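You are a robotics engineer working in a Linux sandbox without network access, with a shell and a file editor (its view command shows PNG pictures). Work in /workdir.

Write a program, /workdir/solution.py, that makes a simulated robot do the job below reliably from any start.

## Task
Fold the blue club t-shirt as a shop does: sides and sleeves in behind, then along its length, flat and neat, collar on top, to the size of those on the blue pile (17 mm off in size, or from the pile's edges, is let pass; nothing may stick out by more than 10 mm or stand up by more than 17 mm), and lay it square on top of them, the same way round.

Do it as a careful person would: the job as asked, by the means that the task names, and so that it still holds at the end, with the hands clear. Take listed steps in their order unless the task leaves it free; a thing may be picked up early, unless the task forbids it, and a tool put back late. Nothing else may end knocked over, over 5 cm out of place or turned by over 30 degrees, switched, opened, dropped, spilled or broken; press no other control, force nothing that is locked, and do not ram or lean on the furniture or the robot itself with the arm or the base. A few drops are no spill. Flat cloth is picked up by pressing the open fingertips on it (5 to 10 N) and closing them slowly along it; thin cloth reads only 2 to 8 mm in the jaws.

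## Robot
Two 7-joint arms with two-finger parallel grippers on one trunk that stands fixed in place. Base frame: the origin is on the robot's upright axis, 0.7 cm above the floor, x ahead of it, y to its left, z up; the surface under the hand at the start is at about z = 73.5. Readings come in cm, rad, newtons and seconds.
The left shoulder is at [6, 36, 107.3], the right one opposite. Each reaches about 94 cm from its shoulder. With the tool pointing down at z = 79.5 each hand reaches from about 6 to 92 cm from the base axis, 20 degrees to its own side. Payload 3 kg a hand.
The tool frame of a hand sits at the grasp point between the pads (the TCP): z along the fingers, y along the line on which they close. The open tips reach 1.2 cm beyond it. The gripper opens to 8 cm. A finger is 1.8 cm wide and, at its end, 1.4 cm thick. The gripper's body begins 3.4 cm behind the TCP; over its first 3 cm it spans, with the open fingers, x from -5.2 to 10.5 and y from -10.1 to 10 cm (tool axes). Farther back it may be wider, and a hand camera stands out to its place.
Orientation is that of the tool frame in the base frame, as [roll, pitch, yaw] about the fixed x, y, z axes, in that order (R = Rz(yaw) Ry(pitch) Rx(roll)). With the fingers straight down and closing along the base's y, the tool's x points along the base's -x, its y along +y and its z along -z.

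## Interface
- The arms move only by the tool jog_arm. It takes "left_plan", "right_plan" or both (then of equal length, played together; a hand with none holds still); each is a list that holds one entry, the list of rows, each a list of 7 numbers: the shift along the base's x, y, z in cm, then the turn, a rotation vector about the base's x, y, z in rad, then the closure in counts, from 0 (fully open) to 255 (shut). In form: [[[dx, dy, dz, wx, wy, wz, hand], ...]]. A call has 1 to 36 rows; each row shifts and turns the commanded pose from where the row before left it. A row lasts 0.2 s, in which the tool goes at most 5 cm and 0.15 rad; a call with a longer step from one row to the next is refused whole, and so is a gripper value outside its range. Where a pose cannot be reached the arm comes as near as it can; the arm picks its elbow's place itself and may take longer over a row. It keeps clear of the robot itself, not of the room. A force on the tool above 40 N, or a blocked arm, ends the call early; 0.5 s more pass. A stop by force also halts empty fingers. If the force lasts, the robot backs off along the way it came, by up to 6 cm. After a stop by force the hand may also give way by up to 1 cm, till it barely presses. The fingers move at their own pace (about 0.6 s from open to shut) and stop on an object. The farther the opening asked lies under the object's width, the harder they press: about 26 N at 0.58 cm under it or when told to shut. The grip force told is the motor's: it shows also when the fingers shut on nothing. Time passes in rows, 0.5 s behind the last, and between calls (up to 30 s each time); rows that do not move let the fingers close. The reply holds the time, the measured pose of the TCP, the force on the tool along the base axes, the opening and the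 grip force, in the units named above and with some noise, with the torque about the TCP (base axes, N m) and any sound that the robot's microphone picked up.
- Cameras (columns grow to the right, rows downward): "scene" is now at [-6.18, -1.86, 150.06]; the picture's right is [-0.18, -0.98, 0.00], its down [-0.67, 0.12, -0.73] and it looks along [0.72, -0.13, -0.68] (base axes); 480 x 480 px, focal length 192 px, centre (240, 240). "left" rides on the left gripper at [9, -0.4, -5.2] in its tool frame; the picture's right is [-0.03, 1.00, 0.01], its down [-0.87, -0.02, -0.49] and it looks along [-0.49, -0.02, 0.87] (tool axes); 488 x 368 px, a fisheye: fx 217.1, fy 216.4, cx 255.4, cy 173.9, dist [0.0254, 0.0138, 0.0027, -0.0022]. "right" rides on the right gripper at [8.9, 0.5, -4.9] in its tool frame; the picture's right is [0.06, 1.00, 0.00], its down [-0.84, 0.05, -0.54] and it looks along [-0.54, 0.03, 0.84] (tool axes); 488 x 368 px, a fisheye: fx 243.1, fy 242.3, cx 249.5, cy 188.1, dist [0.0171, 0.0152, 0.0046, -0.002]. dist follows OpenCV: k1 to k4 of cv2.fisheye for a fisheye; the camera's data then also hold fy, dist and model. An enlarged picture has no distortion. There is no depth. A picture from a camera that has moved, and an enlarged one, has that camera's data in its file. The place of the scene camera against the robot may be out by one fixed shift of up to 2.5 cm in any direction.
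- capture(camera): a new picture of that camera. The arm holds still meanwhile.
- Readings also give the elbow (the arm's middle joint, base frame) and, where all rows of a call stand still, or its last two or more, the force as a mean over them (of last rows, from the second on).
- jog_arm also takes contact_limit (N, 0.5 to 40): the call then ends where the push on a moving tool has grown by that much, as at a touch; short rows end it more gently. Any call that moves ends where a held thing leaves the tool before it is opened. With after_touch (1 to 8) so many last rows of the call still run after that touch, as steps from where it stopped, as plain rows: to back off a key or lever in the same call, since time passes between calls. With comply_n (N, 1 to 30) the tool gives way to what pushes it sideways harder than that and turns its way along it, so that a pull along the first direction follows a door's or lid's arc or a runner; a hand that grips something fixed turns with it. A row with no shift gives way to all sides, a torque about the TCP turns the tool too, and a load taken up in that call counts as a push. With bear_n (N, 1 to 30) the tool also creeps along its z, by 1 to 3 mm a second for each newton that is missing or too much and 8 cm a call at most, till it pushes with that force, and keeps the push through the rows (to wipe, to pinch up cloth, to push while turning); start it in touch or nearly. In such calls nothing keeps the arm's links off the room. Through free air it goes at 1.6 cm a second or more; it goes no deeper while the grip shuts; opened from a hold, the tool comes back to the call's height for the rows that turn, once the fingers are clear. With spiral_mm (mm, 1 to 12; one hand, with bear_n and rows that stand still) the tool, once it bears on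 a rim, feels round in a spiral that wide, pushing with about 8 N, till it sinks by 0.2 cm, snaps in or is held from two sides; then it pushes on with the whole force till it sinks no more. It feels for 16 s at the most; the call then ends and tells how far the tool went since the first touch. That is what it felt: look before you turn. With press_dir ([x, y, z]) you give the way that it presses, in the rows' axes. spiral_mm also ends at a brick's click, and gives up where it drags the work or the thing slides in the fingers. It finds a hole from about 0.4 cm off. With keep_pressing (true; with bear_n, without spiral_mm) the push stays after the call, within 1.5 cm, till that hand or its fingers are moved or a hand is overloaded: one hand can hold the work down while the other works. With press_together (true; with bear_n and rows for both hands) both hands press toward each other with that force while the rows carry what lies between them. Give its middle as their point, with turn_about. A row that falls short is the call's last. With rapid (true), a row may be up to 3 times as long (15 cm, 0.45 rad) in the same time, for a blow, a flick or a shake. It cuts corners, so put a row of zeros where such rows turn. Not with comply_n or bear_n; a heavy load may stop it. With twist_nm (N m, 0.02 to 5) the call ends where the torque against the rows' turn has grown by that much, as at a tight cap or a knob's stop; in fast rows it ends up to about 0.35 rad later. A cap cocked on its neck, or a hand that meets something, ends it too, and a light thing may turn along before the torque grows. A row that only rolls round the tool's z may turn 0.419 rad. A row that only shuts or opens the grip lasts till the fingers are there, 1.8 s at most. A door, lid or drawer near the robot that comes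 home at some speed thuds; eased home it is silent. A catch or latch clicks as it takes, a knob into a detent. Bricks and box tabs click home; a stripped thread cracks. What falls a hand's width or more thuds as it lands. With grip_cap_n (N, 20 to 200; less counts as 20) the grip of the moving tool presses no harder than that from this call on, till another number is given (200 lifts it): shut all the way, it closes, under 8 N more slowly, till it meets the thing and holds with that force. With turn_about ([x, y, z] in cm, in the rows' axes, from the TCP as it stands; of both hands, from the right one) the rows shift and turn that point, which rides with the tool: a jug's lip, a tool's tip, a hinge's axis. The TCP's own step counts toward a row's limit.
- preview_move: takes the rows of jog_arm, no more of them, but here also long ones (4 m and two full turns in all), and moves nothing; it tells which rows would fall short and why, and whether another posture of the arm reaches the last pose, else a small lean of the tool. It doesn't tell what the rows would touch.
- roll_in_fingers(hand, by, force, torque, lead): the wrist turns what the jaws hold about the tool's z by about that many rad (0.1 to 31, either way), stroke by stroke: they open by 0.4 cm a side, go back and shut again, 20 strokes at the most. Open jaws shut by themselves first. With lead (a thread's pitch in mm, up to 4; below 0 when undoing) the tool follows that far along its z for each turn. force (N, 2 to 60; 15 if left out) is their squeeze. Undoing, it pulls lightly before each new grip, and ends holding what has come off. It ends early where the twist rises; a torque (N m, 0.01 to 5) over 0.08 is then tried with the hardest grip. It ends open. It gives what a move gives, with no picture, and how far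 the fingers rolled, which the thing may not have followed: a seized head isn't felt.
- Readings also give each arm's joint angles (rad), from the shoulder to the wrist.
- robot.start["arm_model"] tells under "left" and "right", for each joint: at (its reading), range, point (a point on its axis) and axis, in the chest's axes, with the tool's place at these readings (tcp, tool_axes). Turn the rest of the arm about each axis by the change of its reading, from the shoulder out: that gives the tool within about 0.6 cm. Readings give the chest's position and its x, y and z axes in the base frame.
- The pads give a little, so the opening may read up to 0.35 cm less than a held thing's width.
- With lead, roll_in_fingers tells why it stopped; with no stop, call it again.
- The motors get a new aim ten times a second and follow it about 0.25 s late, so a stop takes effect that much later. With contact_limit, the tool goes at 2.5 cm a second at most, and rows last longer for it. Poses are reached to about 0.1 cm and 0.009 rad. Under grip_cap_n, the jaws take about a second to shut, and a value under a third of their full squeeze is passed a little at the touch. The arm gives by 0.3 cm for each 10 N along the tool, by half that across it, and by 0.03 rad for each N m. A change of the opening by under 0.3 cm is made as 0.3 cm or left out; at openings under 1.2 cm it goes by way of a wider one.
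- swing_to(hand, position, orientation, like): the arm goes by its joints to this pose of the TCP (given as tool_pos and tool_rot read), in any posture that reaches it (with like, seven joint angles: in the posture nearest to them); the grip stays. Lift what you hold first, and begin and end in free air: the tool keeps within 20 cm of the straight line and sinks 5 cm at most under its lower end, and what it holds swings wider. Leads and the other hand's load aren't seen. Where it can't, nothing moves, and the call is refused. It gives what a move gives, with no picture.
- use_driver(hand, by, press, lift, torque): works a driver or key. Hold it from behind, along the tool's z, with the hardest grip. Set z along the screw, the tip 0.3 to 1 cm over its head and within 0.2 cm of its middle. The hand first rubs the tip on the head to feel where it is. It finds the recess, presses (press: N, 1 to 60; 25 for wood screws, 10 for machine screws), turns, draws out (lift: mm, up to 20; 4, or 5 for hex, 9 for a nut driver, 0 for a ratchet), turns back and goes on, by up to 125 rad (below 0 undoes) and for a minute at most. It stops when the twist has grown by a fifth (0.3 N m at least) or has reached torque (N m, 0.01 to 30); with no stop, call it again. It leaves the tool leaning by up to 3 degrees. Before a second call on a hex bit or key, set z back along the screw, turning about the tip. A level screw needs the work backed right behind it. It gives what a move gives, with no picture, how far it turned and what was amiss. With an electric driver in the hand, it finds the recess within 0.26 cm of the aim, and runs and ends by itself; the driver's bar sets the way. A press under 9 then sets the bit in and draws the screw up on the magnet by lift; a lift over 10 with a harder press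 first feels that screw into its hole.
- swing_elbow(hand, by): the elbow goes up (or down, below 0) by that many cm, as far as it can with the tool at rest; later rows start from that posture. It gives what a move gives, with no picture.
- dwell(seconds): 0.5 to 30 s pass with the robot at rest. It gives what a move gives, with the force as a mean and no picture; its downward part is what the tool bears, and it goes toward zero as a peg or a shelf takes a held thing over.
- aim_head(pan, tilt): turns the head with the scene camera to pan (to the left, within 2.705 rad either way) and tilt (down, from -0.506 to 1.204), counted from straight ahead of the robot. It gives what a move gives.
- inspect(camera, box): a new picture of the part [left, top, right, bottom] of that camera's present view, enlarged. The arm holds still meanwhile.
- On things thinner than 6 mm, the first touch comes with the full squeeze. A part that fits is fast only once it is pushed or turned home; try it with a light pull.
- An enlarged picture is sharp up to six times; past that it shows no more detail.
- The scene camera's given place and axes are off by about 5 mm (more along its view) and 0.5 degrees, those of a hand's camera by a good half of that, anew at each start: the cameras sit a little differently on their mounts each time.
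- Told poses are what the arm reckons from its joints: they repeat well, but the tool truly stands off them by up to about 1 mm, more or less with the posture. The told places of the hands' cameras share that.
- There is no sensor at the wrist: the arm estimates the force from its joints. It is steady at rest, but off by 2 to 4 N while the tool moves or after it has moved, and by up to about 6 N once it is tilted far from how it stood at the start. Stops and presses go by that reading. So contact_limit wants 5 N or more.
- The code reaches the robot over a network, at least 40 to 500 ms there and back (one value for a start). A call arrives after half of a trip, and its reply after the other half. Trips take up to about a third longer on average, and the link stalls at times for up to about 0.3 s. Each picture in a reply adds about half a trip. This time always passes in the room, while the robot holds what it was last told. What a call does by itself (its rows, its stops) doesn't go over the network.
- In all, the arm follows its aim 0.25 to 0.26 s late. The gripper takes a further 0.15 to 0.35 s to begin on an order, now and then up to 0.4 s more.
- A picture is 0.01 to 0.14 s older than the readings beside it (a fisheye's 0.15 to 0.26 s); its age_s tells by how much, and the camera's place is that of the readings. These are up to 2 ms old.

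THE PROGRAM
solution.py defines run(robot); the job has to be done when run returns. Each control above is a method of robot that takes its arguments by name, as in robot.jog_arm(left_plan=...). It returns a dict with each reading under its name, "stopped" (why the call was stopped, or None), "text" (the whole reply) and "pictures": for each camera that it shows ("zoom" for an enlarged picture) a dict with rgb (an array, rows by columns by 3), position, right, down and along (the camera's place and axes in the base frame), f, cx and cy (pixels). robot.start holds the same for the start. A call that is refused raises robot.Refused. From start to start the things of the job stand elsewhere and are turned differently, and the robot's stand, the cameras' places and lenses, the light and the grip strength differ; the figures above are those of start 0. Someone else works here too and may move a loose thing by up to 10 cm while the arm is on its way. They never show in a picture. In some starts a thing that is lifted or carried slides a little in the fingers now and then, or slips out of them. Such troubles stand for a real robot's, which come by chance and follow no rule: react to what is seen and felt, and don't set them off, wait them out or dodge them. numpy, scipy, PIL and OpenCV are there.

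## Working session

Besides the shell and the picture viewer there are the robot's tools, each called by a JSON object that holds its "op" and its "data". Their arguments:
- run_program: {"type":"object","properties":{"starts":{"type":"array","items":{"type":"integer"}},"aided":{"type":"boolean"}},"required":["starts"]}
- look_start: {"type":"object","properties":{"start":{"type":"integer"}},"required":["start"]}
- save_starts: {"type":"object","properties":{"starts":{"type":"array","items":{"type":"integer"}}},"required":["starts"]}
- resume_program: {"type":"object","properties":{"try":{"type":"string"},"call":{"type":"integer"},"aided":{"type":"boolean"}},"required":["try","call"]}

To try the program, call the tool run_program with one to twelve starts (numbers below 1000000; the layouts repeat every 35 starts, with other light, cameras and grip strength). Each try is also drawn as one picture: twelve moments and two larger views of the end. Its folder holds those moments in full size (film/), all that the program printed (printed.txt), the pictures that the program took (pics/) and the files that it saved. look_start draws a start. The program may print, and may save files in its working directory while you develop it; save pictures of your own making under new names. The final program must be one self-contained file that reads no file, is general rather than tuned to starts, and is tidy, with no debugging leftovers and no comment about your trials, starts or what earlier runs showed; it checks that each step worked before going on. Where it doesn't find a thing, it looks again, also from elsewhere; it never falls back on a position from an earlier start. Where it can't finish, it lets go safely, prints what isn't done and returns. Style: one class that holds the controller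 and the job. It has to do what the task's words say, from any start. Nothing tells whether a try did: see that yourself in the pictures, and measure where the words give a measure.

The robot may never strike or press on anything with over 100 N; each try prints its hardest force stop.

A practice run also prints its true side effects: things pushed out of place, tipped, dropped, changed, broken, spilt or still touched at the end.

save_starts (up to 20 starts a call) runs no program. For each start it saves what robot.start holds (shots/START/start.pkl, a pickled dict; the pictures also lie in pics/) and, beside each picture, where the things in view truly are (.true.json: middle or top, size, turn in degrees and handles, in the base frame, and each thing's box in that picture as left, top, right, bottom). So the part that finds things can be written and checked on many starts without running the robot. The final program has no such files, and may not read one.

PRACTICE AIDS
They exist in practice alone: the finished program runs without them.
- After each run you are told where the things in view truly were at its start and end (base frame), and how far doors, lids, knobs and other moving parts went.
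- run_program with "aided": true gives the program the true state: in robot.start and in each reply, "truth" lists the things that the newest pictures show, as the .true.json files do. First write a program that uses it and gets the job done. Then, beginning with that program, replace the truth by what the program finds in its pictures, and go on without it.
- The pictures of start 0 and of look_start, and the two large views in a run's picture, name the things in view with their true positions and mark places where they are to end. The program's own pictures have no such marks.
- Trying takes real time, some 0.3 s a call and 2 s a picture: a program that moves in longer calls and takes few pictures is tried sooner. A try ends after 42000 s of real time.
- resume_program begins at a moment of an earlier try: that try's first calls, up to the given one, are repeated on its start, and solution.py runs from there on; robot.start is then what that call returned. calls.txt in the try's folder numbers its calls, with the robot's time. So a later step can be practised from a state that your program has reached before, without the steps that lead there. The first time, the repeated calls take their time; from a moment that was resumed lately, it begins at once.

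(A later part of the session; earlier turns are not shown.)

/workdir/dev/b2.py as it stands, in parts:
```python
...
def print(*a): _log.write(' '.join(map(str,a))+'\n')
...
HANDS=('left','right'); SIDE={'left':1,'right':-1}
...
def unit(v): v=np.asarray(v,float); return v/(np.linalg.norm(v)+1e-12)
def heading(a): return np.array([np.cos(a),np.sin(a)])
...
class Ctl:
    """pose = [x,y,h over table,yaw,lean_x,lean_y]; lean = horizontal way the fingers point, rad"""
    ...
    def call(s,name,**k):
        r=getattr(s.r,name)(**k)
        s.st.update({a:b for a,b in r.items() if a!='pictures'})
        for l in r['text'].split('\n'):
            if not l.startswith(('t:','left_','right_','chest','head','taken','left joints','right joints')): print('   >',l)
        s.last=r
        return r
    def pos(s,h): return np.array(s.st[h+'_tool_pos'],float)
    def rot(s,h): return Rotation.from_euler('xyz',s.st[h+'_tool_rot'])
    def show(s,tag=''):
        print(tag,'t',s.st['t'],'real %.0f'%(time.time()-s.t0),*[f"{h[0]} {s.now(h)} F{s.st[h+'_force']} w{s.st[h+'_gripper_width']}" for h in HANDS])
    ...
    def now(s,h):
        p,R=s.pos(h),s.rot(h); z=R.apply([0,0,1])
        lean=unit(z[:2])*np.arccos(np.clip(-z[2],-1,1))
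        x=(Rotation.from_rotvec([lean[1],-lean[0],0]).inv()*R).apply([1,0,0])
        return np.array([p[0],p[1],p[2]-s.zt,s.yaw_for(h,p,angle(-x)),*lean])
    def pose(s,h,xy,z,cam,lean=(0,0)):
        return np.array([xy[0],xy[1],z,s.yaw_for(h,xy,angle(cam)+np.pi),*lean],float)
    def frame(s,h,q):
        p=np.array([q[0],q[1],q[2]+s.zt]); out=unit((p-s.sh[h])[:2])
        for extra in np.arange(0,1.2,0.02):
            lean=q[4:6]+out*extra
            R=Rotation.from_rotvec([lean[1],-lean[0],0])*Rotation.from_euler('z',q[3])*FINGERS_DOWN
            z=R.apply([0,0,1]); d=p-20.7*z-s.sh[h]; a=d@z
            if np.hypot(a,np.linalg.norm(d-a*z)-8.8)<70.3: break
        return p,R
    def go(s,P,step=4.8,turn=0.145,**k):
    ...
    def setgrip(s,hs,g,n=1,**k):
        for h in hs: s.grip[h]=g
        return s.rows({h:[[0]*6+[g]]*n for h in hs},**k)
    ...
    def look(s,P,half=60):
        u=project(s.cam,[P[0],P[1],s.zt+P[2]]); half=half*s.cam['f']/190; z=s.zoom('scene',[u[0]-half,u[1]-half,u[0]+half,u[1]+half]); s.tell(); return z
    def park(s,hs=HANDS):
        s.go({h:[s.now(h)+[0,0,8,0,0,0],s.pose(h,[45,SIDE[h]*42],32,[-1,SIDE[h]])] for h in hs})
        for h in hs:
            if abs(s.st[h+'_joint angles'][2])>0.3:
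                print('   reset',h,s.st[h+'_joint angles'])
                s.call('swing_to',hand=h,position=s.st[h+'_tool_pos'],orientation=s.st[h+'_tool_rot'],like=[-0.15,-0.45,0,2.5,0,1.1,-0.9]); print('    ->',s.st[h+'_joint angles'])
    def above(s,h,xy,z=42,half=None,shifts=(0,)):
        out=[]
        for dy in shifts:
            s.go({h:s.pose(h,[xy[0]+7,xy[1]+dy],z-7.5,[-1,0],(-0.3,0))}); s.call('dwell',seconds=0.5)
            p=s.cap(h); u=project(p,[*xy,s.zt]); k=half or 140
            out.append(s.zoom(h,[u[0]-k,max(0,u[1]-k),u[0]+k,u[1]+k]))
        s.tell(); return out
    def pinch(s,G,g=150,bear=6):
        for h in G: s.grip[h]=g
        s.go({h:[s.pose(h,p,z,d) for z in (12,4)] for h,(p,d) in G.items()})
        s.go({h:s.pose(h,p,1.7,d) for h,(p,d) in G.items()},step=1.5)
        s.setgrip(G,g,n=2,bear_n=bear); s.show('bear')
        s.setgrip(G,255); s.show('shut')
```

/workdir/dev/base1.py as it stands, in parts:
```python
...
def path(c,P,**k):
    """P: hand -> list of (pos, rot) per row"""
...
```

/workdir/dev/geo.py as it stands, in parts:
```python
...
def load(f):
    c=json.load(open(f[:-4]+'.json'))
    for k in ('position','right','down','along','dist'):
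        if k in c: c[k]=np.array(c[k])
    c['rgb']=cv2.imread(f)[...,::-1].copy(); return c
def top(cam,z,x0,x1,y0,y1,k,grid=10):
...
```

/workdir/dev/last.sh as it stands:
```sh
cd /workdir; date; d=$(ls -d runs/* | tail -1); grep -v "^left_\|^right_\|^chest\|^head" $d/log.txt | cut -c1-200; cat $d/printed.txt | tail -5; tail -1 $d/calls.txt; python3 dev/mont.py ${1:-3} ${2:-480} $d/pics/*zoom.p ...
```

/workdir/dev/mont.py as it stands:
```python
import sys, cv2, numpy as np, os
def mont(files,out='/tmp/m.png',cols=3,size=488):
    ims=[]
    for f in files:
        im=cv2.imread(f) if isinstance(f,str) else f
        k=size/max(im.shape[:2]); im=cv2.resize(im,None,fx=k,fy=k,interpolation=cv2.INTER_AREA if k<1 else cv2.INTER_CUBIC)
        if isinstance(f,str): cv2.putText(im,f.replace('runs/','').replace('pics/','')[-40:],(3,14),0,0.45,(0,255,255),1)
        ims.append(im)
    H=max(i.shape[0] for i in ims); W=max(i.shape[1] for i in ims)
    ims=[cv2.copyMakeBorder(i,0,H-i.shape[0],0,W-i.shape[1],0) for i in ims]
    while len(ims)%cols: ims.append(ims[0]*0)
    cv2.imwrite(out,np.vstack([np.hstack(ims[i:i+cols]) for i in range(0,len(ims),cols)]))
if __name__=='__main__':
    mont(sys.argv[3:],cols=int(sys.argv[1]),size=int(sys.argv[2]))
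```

{"op": "resume_program", "data": {"try": "005_start15", "call": 18, "aided": true}}

```text
start 15: the program crashed; ended at 64 s after 20 calls; force stops 0; side effects: none; picture: runs/009_start15/film.png
truly, at the start (base frame, cm): blue club t-shirt middle [57.1, -1.8, 77.1], its own corners (two of the hem, then the upper outer ends) [[58.8, -2.7, 74.6], [56.4, 3.5, 74.6], [54.8, 7.4, 75.0], [62.4, -10.1, 74.6]], the middle of its top edge [59.0, 9.6, 74.6], 24% lying open; folded club t-shirt middle [69.3, -31.5, 77.5]; folded club t-shirt middle [68.5, -31.7, 75.5]; pink leader spool middle [54.3, 46.6, 76.4], turned -91.0 degrees; green cleaner bottle middle [68.9, 49.1, 79.1], turned -149.0 degrees; blue washer tub middle [37.7, 45.9, 76.5], turned -68.0 degrees; red spare spool middle [47.4, 52.8, 76.4], turned -111.0 degrees; white swab tube middle [63.7, 56.0, 78.1], turned -60.0 degrees
truly, at the end (base frame, cm): blue club t-shirt middle [59.4, 20.0, 77.0], its own corners (two of the hem, then the upper outer ends) [[54.7, 18.9, 79.3], [49.4, 21.2, 79.0], [42.5, 26.2, 75.6], [71.8, 18.8, 74.6]], the middle of its top edge [61.1, 22.2, 74.6], 21% lying open
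Traceback (most recent call last):
  File "solution.py", line 123, in run
    c.park(); c.show('away')
    ~~~~~~^^
  File "solution.py", line 95, in park
    s.call('swing_to',hand=h,position=s.st[h+'_tool_pos'],orientation=s.st[h+'_tool_rot'],like=[-0.15,-0.45,0,2.5,0,1.1,-0.9]); print('    ->',s.st[h+'_joint angles'])
    ~~~~~~^^^^^^^^^^^^^^^^^^^^^^^^^^^^^^^^^^^^^^^^^^^^^^^^^^^^^^^^^^^^^^^^^^^^^^^^^^^^^^^^^^^^^^^^^^^^^^^^^^^^^^^^^^^^^^^^^^^^
  File "solution.py", line 31, in call
    r=getattr(s.r,name)(**k)
Refused: it found no way there; nothing moved
```

```bash
sh /workdir/dev/last.sh 3
```

```text
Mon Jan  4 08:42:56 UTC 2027
   > 1.18 times; it has an f, cx and cy of its own
   > 1.18 times; it has an f, cx and cy of its own
   shirt [[59.4, -13.5, 74.7], [63.2, 15.2, 75.9], [44.9, 28.5, 75.2], [44.6, -14.2, 75.0]] [51.8, 5.9, 75.1] 0.47 78.9
bear t 49.0 real 18 l [62.74 14.73  1.44 -2.36 -0.    0.  ] F[-0.4, 1.1, 7.0] w3.28 r [ 58.83 -12.94   1.41   2.36   0.    -0.  ] F[-4.2, -1.8, 8.2] w3.28
shut t 54.6 real 75 l [62.8  14.73  1.43 -2.36  0.   -0.  ] F[-1.0, -1.0, 7.9] w0.4 r [ 58.89 -12.83   1.42   2.35   0.    -0.  ] F[-2.9, -1.6, 9.7] w0.42
   > left hand out of reach, approached as far as the arm can: row 24 (row 24: the arm would meet the other arm; short by 0.7 cm and 0.122 rad)
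   > right hand out of reach, approached as far as the arm can: row 24 (row 24: the arm would meet the other arm; short by 1.0 cm and 0.052 rad)
up t 60.0 real 130 l [45.16 22.76 44.5   0.13  0.   -0.01] F[1.2, -2.2, -1.9] w0.18 r [68.57 17.55 44.62  2.46  0.36  0.31] F[-2.3, -2.0, 1.2] w0.4
   > 3.61 times; it has an f, cx and cy of its own
   shirt [[70.0, 17.1, 118.0], [44.8, 22.8, 117.6], [44.4, 27.7, 83.4], [70.0, 20.9, 86.0]] [58.7, 22.0, 75.8] 0.15 119.2
   > right hand out of reach, approached as far as the arm can: row 1 (row 1: the arm would meet the other arm; short by 1.9 cm and 0.07 rad)
down t 61.0 real 138 l [44.72 23.25 44.    0.24  0.   -0.  ] F[1.0, -1.5, -2.4] w0.18 r [68.65 17.56 44.48  2.46  0.37  0.31] F[-0.6, -0.3, 0.2] w0.4
bear t 62.0 real 144 l [44.65 23.29 43.6   0.24  0.   -0.  ] F[1.0, -0.9, -2.1] w0.18 r [68.61 17.66 44.44  2.46  0.37  0.31] F[-1.5, -0.1, -0.8] w0.4
open t 63.2 real 154 l [44.66 23.28 43.6   0.24  0.   -0.  ] F[0.8, -1.1, -1.7] w3.28 r [68.62 17.66 44.44  2.46  0.37  0.31] F[-1.5, -0.3, -0.5] w3.3
   > left hand out of reach, approached as far as the arm can: row 1 (row 1: the arm would meet the other arm; short by 2.1 cm and 0.0 rad)
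   reset right [0.321, 0.747, 0.744, 0.906, -0.585, 1.077, -1.552]
           ~~~~~~~~~~~~^^
Refused: it found no way there; nothing moved
37 64.2 s jog_arm
```

View /tmp/m.png

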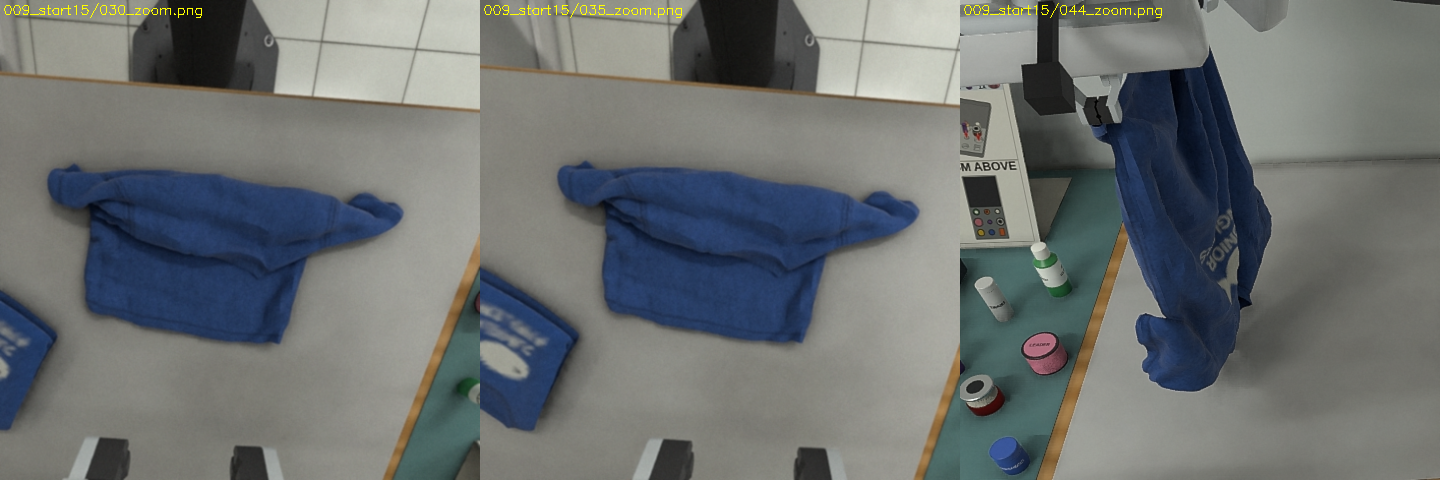

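```bash
cd /workdir; sed -i "s/'taken','left joints','right joints')):/'taken','left joints','right joints')) and 'of its own' not in l:/" dev/b2.py
cat dev/b2.py > solution.py; cat >> solution.py <<'EOF'
def preview(c,P,show=False):
    rows={}
    for h,L in P.items():
        p,R=c.pos(h),c.rot(h); rows[h]=[]
        for q in L:
            a,B=c.frame(h,q); rows[h].append([*map(float,a-p),*map(float,(B*R.inv()).as_rotvec()),0]); p,R=a,B
    r=c.r.preview_move(**{h+'_plan':[v] for h,v in rows.items()})
    if show: print(r)
    return r['text']
def run(robot):
    c=Ctl(robot,74.5)
    c.go({h:c.pose(h,[48,SIDE[h]*30],25,[0,SIDE[h]]) for h in HANDS}); c.show()
    print(c.last['text'])
    first=2; t=time.time(); n=0
    for w,z in ((14,2),(14,44),(7.5,3)):
      for tau in (0,0.3):
        print('sep',2*w,'z',z,'tilt',tau,' alpha -90..90 step 15')
        for m in ([45,8],[60,8],[72,8],[58,24],[58,-10],[58,-35],[75,-30]):
            if w>10 and m[1]<-20: continue
            s=''
            for a in np.radians(np.arange(-90,91,15)):
                P={}
                for h in HANDS:
                    P[h]=[c.pose(h,np.array(m)+SIDE[h]*(w+e)*heading(b+np.pi/2),z,SIDE[h]*heading(b+np.pi/2),-SIDE[h]*tau*heading(b+np.pi/2)) for b,e in ((0,5),(a/2,2),(a,0))]
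                txt=preview(c,P); n+=1
                k='x' if 'other arm' in txt else ('r' if 'short' in txt else '.')
                if (first==2 and k!='.') or (first==1 and k=='.'): print(txt); first-=1
                s+=k
            print('   ',m,s[:6],s[6],s[7:])
    print((time.time()-t)/n); c.call('dwell',seconds=0.5); c.show()
EOF
```

```text
(no output)
```

{"op": "run_program", "data": {"starts": [15], "aided": true}}

```text
start 15: the program ran to its end; ended at 48 s after 445 calls; force stops 0; side effects: none; picture: runs/010_start15/film.png
truly, at the start (base frame, cm): blue club t-shirt middle [57.1, -1.8, 77.1], its own corners (two of the hem, then the upper outer ends) [[58.8, -2.7, 74.6], [56.4, 3.5, 74.6], [54.8, 7.4, 75.0], [62.4, -10.1, 74.6]], the middle of its top edge [59.0, 9.6, 74.6], 24% lying open; folded club t-shirt middle [69.3, -31.5, 77.5]; folded club t-shirt middle [68.5, -31.7, 75.5]; pink leader spool middle [54.3, 46.6, 76.4], turned -91.0 degrees; green cleaner bottle middle [68.9, 49.1, 79.1], turned -149.0 degrees; blue washer tub middle [37.7, 45.9, 76.5], turned -68.0 degrees; red spare spool middle [47.4, 52.8, 76.4], turned -111.0 degrees; white swab tube middle [63.7, 56.0, 78.1], turned -60.0 degrees
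truly, at the end (base frame, cm): blue club t-shirt middle [57.1, -1.8, 77.1], its own corners (two of the hem, then the upper outer ends) [[58.8, -2.7, 74.6], [56.4, 3.5, 74.6], [54.8, 7.4, 75.0], [62.4, -10.1, 74.6]], the middle of its top edge [59.0, 9.6, 74.6], 24% lying open; pink leader spool middle [54.3, 46.6, 76.4], turned -91.0 degrees; blue washer tub middle [37.7, 45.9, 76.5], turned -68.0 degrees; folded club t-shirt middle [69.3, -31.5, 77.5]; folded club t-shirt middle [68.5, -31.7, 75.5]; red spare spool middle [47.4, 52.8, 76.4], turned -111.0 degrees; green cleaner bottle middle [68.9, 49.1, 79.1], turned -149.0 degrees; purple wax stick middle [53.3, 59.2, 77.3], turned -140.0 degrees; white swab tube middle [63.7, 56.0, 78.1], turned -60.0 degrees; yellow grease jar middle [45.2, 61.2, 76.5], turned -84.0 degrees; orange bearing carton middle [36.7, 61.5, 76.6], turned -36.0 degrees; amber oil dropper middle [57.9, 63.4, 78.7], turned -143.0 degrees
```

```bash
cd /workdir; d=$(ls -d runs/* | tail -1); grep -v "^left_[tfg]\|^right_[tfg]\|^chest\|^head" $d/log.txt | cut -c1-400
```

```text
 t 3.0 real 2 l [47.92 30.01 24.97 -1.57  0.    0.  ] F[0.5, -0.3, -2.3] w8.01 r [ 47.99 -29.96  24.98   1.57   0.    -0.  ] F[-0.6, 0.3, 0.6] w8.01
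t: 3.0
left_joint angles: [0.173, -0.269, -0.031, 2.58, -0.01, 0.829, -1.421]
left_elbow: [5.6, 36.3, 140.0]
right_joint angles: [0.18, -0.267, -0.038, 2.578, -0.014, 0.829, -1.417]
right_elbow: [5.7, -36.4, 140.01]
left joints allow a turn about the tool's z of: [2.269, -3.665]
right joints allow a turn about the tool's z of: [3.665, -2.269]
sep 28 z 2 tilt 0  alpha -90..90 step 15
    [45, 8] ...... . ......
    [60, 8] ...... . ......
left hand would fall short: row 3 (row 3: the arm would meet the other arm; short by 1.4 cm and 0.105 rad; another posture of the arm reaches the last pose)
right hand would fall short: row 3 (row 3: the arm would meet the other arm; short by 1.1 cm and 0.07 rad; another posture of the arm reaches the last pose)
every row is in reach
    [72, 8] x..... . ....rx
    [58, 24] ...... . .....r
    [58, -10] ...... . ......
sep 28 z 2 tilt 0.3  alpha -90..90 step 15
    [45, 8] ...... . ......
    [60, 8] ...... . ......
    [72, 8] ...... . .....r
    [58, 24] ...... . ......
    [58, -10] ...... . ......
sep 28 z 44 tilt 0  alpha -90..90 step 15
    [45, 8] ...... . ......
    [60, 8] ...... . .....x
    [72, 8] x..... . .....x
    [58, 24] ...... . ......
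    [58, -10] ...... . ......
sep 28 z 44 tilt 0.3  alpha -90..90 step 15
    [45, 8] ...... . ......
    [60, 8] ...... . ......
    [72, 8] x..... . .....x
    [58, 24] ...... . ......
    [58, -10] ...... . ......
sep 15.0 z 3 tilt 0  alpha -90..90 step 15
    [45, 8] x..... . ....xx
    [60, 8] xx.... . ...xxx
    [72, 8] rxx... . ...xx.
    [58, 24] xx.... . ......
    [58, -10] xx.... . ..xxxx
    [58, -35] rrr... x xxxxxx
    [75, -30] rrrrrr r r...rr
sep 15.0 z 3 tilt 0.3  alpha -90..90 step 15
    [45, 8] ...... . ......
    [60, 8] ...... . ......
    [72, 8] ...... . .....x
    [58, 24] ...... . ......
    [58, -10] ...... . ......
    [58, -35] xr.... . ......
    [75, -30] rrrrrr r ..rrrr
0.24379536846644198
 t 48.0 real 110 l [47.93 30.03 24.99 -1.57  0.    0.  ] F[0.5, -0.4, -2.0] w8.01 r [ 48.02 -29.95  24.96   1.57   0.    -0.  ] F[-0.9, -0.2, 0.2] w8.01
```

```bash
cd /workdir
sed -n '26,36p' runs/009_start15/calls.txt
cat >> dev/b2.py <<'EOF'
    def pair(c,m,z,w,a=0,bend=0.0):
        n=heading(a+np.pi/2); f=-heading(a)
        return {h:c.pose(h,np.array(m)+SIDE[h]*w*n,z,SIDE[h]*n+bend*f) for h in HANDS}
def seq(L): return {h:[q[h] for q in L] for h in L[0]}
EOF
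cat dev/b2.py > solution.py; cat >> solution.py <<'EOF'
def run(robot):
    c=Ctl(robot,74.5); c.show(); w=13.7
    c.go(seq([c.pair([56,8],25,w),c.pair([66,8],45,w),c.pair([80,8],45,w)]),step=4); c.show('up')
    c.look([80,8,20],60)
    c.go(seq([c.pair([x,8],z,w,0,b) for x,z,b in ((80,42,0),(76,39.5,0),(61,23,0.3),(45,7.5,0.7),(37,2,1))]),step=3); c.show('down')
    c.setgrip(HANDS,255,n=2,bear_n=3); c.show('bear')
    c.setgrip(HANDS,150); c.show('open')
    c.park(); c.show('away')
    c.look([57,8,0])
    c.above('right',[57,8],shifts=(-3,3))
EOF
```

```text
26 42.3 s capture
27 42.5 s inspect
28 47.0 s jog_arm
29 48.0 s jog_arm
30 49.0 s jog_arm
31 54.6 s jog_arm
32 60.0 s jog_arm
33 60.1 s inspect
34 61.0 s jog_arm
35 62.0 s jog_arm
36 63.2 s jog_arm
```

{"op": "resume_program", "data": {"try": "009_start15", "call": 31, "aided": true}}

```text
start 15: the program ran to its end; ended at 79 s after 17 calls; force stops 0; side effects: none; picture: runs/011_start15/film.png
truly, at the start (base frame, cm): blue club t-shirt middle [57.1, -1.8, 77.1], its own corners (two of the hem, then the upper outer ends) [[58.8, -2.7, 74.6], [56.4, 3.5, 74.6], [54.8, 7.4, 75.0], [62.4, -10.1, 74.6]], the middle of its top edge [59.0, 9.6, 74.6], 24% lying open; folded club t-shirt middle [69.3, -31.5, 77.5]; folded club t-shirt middle [68.5, -31.7, 75.5]; pink leader spool middle [54.3, 46.6, 76.4], turned -91.0 degrees; green cleaner bottle middle [68.9, 49.1, 79.1], turned -149.0 degrees; blue washer tub middle [37.7, 45.9, 76.5], turned -68.0 degrees; red spare spool middle [47.4, 52.8, 76.4], turned -111.0 degrees; white swab tube middle [63.7, 56.0, 78.1], turned -60.0 degrees
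truly, at the end (base frame, cm): blue club t-shirt middle [57.6, 8.0, 75.1], its own corners (two of the hem, then the upper outer ends) [[36.6, -7.4, 75.5], [37.0, 20.9, 76.8], [70.5, 20.1, 76.1], [69.6, -5.2, 76.0]], the middle of its top edge [77.2, 8.6, 75.3], 79% lying open; blue washer tub middle [37.7, 45.9, 76.5], turned -68.0 degrees; pink leader spool middle [54.3, 46.6, 76.4], turned -91.0 degrees; red spare spool middle [47.4, 52.8, 76.4], turned -111.0 degrees; purple wax stick middle [53.3, 59.2, 77.3], turned -140.0 degrees; yellow grease jar middle [45.2, 61.2, 76.5], turned -84.0 degrees; orange bearing carton middle [36.7, 61.5, 76.6], turned -36.0 degrees; white swab tube middle [63.7, 56.0, 78.1], turned -60.0 degrees; green cleaner bottle middle [68.9, 49.1, 79.1], turned -149.0 degrees; amber oil dropper middle [57.9, 63.4, 78.7], turned -143.0 degrees
```

```bash
sh /workdir/dev/last.sh 4
```

```text
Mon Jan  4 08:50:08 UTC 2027
 t 54.6 real 2 l [62.83 14.75  1.43 -2.36  0.   -0.  ] F[-1.0, -1.0, 7.9] w0.4 r [ 58.89 -12.86   1.4    2.35   0.    -0.  ] F[-2.9, -1.6, 9.7] w0.42
up t 58.8 real 41 l [79.81 21.69 44.53 -1.57  0.17 -0.04] F[-0.8, -0.3, -3.2] w0.22 r [79.91 -5.81 44.71  1.57  0.35  0.15] F[-2.8, -0.6, 0.7] w0.42
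   shirt [[80.3, -6.8, 117.7], [80.1, 22.0, 117.7], [86.2, 20.3, 84.6], [86.3, -4.7, 86.9]] [85.7, 7.5, 77.3] 0.17 119.5
down t 64.5 real 100 l [37.01 21.76  2.05 -0.79  0.    0.  ] F[0.0, -1.4, -0.9] w0.2 r [37.02 -5.63  1.91  0.79  0.   -0.  ] F[-2.3, 0.1, 2.5] w0.42
bear t 65.5 real 111 l [37.05 21.71  1.96 -0.79  0.    0.  ] F[-0.4, -1.0, 2.8] w0.2 r [37.06 -5.68  1.89  0.79  0.   -0.  ] F[-1.8, 0.4, 2.7] w0.42
open t 67.7 real 128 l [37.04 21.71  2.   -0.79  0.    0.  ] F[-0.3, -0.1, -1.4] w3.3 r [36.99 -5.7   1.85  0.79  0.   -0.  ] F[-3.1, 0.5, 1.0] w3.3
   reset left [0.311, -0.503, -0.433, 2.55, -0.232, 1.073, -0.742]
    -> [-0.134, -0.454, -0.017, 2.553, -0.009, 1.047, -0.927]
away t 72.3 real 139 l [45.08 42.04 31.8  -0.78 -0.01 -0.  ] F[1.7, 0.3, -1.0] w3.3 r [ 44.95 -42.05  32.     0.79   0.     0.  ] F[-2.4, -0.2, 1.6] w3.3
   shirt [[36.6, -7.4, 75.5], [37.0, 20.9, 76.8], [70.5, 20.1, 76.1], [69.6, -5.2, 76.0]] [77.2, 8.6, 75.3] 0.79 77.3
   shirt [[36.6, -7.4, 75.5], [37.0, 20.9, 76.8], [70.5, 20.1, 76.1], [69.6, -5.2, 76.0]] [77.2, 8.6, 75.3] 0.79 77.3
48 78.9 s inspect
```

View /tmp/m.png

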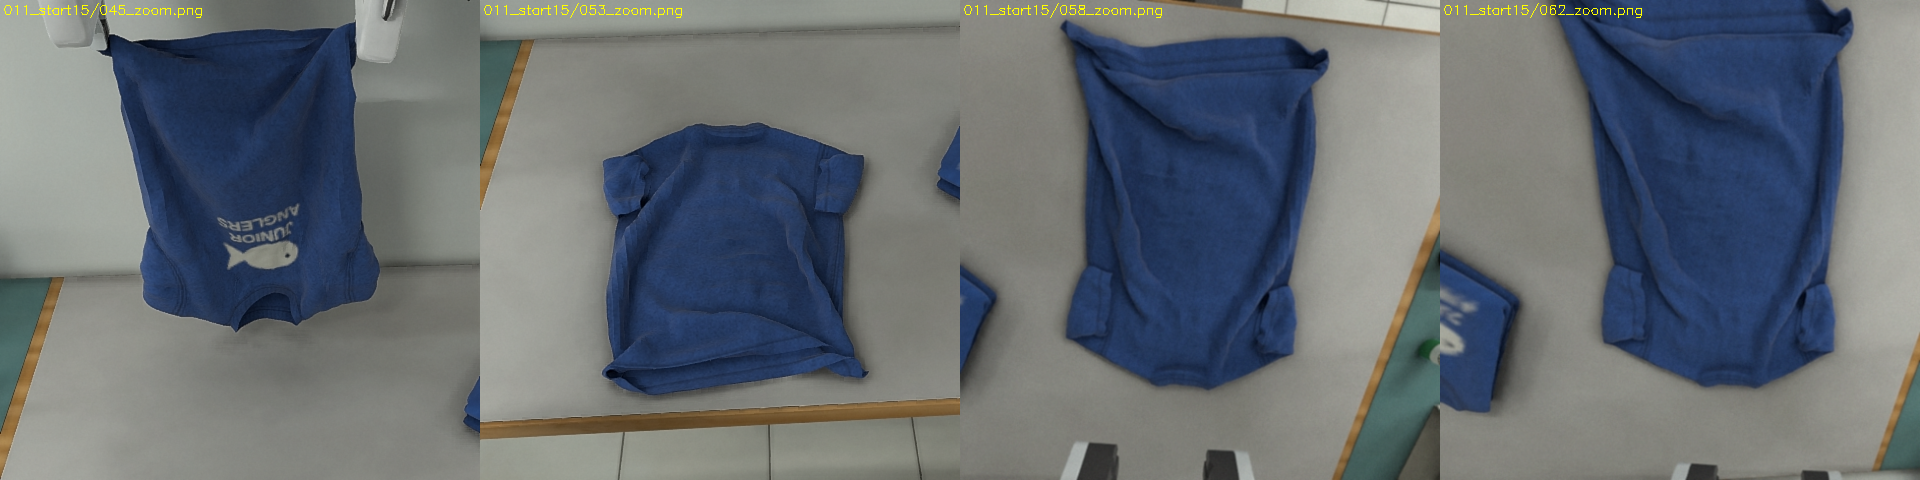

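```bash
cd /workdir; cat > dev/tv.py <<'EOF'
import sys; sys.path.insert(0,'/workdir/dev')
from geo import *; from mont import mont
def tv(f,z,cx,cy,r=26,k=10):
    im=top(load(f),z,cx-r,cx+r,cy-r,cy+r,k,grid=0)
    im=np.clip(255*(im/255.)**0.75,0,255).astype(np.uint8)
    for x in range(int(np.ceil((cx-r)/5))*5,int(cx+r),5):
        cv2.putText(im,str(x),(0,int((cx+r-x)*k)+4),0,.35,(0,0,0),1)
        for y in range(int(np.ceil((cy-r)/5))*5,int(cy+r),5):
            cv2.circle(im,(int((cy+r-y)*k),int((cx+r-x)*k)),1,(0,255,255),-1)
            cv2.putText(im,str(y),(int((cy+r-y)*k)-6,im.shape[0]-3),0,.35,(0,0,0),1)
    return im
if __name__=='__main__':
    a=sys.argv; z,cx,cy,r=map(float,a[1:5])
    mont([tv(f,z,cx,cy,r,260/r) for f in a[5:]],cols=min(3,len(a)-5),size=520)
EOF
python3 dev/tv.py 75 57 8 26 runs/011_start15/pics/053_zoom.png runs/011_start15/pics/058_zoom.png
```

```text
(no output)
```

View /tmp/m.png

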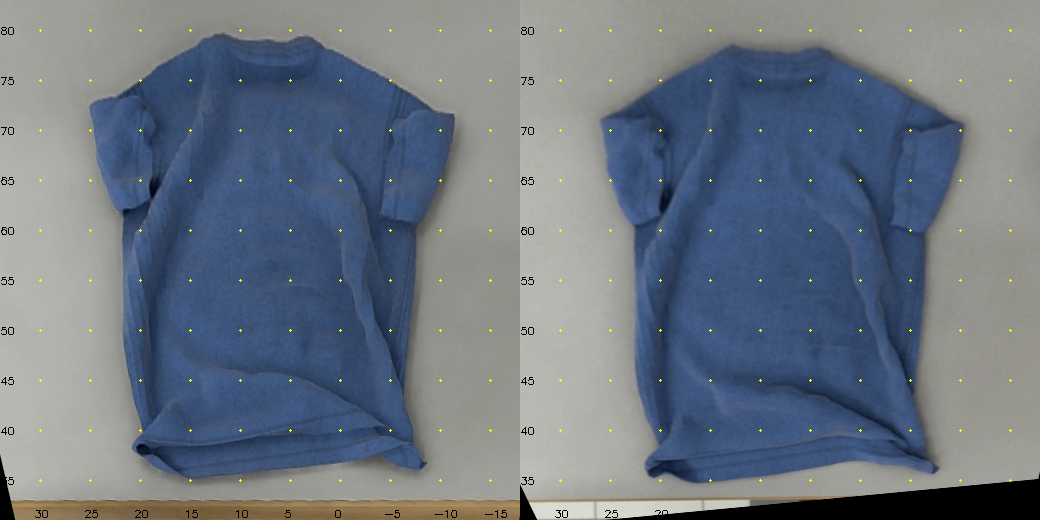

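```bash
cd /workdir; cat >> dev/b2.py <<'EOF'
def flip(c,h,to,tilt=0.6,zend=2.4,hk=0.8,n=6,g=150):
    q=c.now(h); d=np.asarray(to,float)-q[:2]; r=np.linalg.norm(d)/2; u=unit(d)
    L=[]
    for a in np.linspace(0,np.pi,n+1)[1:]:
        f=(1-np.cos(a))/2
        L.append([*(q[:2]+d*f),q[2]+(zend-q[2])*f+hk*r*np.sin(a),q[3],*(-u*tilt*min(1,a/(np.pi/2)))])
    c.go({h:L},step=3); c.show('flipped')
    c.setgrip([h],g)
    q=c.now(h); c.go({h:[q+[*(u*2),4,0,0,0],[*(q[:2]-u*8),12,q[3],0,0]]})
def away(c,hs=HANDS):
    c.go({h:c.pose(h,[45,SIDE[h]*42],32,[-1,SIDE[h]]) for h in hs})
EOF
cat dev/b2.py > solution.py; cat >> solution.py <<'EOF'
def run(robot):
    c=Ctl(robot,74.5); c.show()
    c.pinch({'left':([67,23.8],[0,1]),'right':([66.5,-8.2],[0,-1])})
    flip(c,'left',[67,10.6]); away(c,['left']); c.look([57,8,0],50)
    flip(c,'right',[66.5,5.8]); away(c,['right']); c.look([57,8,0],50)
EOF
```

```text
(no output)
```

{"op": "resume_program", "data": {"try": "011_start15", "call": 40, "aided": true}}

```text
start 15: the program ran to its end; ended at 101 s after 15 calls; force stops 0; side effects: none; picture: runs/012_start15/film.png
truly, at the start (base frame, cm): blue club t-shirt middle [57.1, -1.8, 77.1], its own corners (two of the hem, then the upper outer ends) [[58.8, -2.7, 74.6], [56.4, 3.5, 74.6], [54.8, 7.4, 75.0], [62.4, -10.1, 74.6]], the middle of its top edge [59.0, 9.6, 74.6], 24% lying open; folded club t-shirt middle [69.3, -31.5, 77.5]; folded club t-shirt middle [68.5, -31.7, 75.5]; pink leader spool middle [54.3, 46.6, 76.4], turned -91.0 degrees; green cleaner bottle middle [68.9, 49.1, 79.1], turned -149.0 degrees; blue washer tub middle [37.7, 45.9, 76.5], turned -68.0 degrees; red spare spool middle [47.4, 52.8, 76.4], turned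 -111.0 degrees; white swab tube middle [63.7, 56.0, 78.1], turned -60.0 degrees
truly, at the end (base frame, cm): blue club t-shirt middle [58.2, 10.0, 75.5], its own corners (two of the hem, then the upper outer ends) [[41.4, -7.4, 75.5], [37.1, 22.0, 76.3], [69.7, 15.3, 77.0], [69.2, 9.1, 76.0]], the middle of its top edge [77.7, 9.3, 74.7], 64% lying open; blue washer tub middle [37.7, 45.9, 76.5], turned -68.0 degrees; pink leader spool middle [54.3, 46.6, 76.4], turned -91.0 degrees; red spare spool middle [47.4, 52.8, 76.4], turned -111.0 degrees; purple wax stick middle [53.3, 59.2, 77.3], turned -140.0 degrees; yellow grease jar middle [45.2, 61.2, 76.5], turned -84.0 degrees; orange bearing carton middle [36.7, 61.5, 76.6], turned -36.0 degrees; white swab tube middle [63.7, 56.0, 78.1], turned -60.0 degrees; green cleaner bottle middle [68.9, 49.1, 79.1], turned -149.0 degrees; amber oil dropper middle [57.9, 63.4, 78.7], turned -143.0 degrees; folded club t-shirt middle [69.3, -31.5, 77.5]; folded club t-shirt middle [68.5, -31.7, 75.5]
```

```bash
sh /workdir/dev/last.sh 4; cd /workdir; d=$(ls -d runs/* | tail -1); python3 dev/tv.py 75 57 8 26 $d/pics/*zoom.png
```

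```text
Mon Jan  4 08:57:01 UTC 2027
 t 72.4 real 0 l [45.09 42.05 31.79 -0.78 -0.01  0.  ] F[1.7, 0.3, -1.2] w3.3 r [ 44.95 -42.03  31.99   0.79   0.     0.  ] F[-2.3, -0.1, 1.5] w3.3
bear t 77.8 real 21 l [67.04 23.84  1.71 -1.57  0.    0.  ] F[-1.6, 1.0, 6.1] w3.28 r [66.54 -8.22  1.72  1.58  0.   -0.  ] F[-1.8, -2.3, 4.2] w3.3
shut t 83.4 real 78 l [67.12 23.86  1.68 -1.57  0.01 -0.  ] F[-0.7, 1.1, 6.8] w0.46 r [66.59 -8.16  1.69  1.57  0.    0.  ] F[-3.1, -1.0, 5.4] w0.55
   > left hand out of reach, approached as far as the arm can: row 8 (row 8: the arm would meet the other arm; short by 1.5 cm and 0.0 rad)
flipped t 85.6 real 101 l [66.86 15.31  6.7  -1.57  0.    0.6 ] F[0.2, 0.5, -2.5] w0.44 r [66.55 -8.2   1.7   1.57  0.    0.  ] F[-2.0, 1.1, 5.2] w0.55
   shirt [[37.3, -8.3, 76.0], [37.1, 22.0, 76.3], [69.6, 15.0, 76.8], [68.4, -5.7, 75.3]] [76.5, 8.3, 75.3] 0.77 78.7
flipped t 94.0 real 183 l [45.04 42.16 31.94 -0.78  0.   -0.  ] F[-0.9, -1.9, -1.5] w3.26 r [66.46  5.81  2.46  1.57  0.13 -0.52] F[-3.0, -2.4, 8.6] w0.51
   shirt [[41.4, -7.4, 75.5], [37.1, 22.0, 76.3], [69.7, 15.3, 77.0], [69.2, 9.1, 76.0]] [77.7, 9.3, 74.7] 0.64 78.6
55 100.7 s inspect
```

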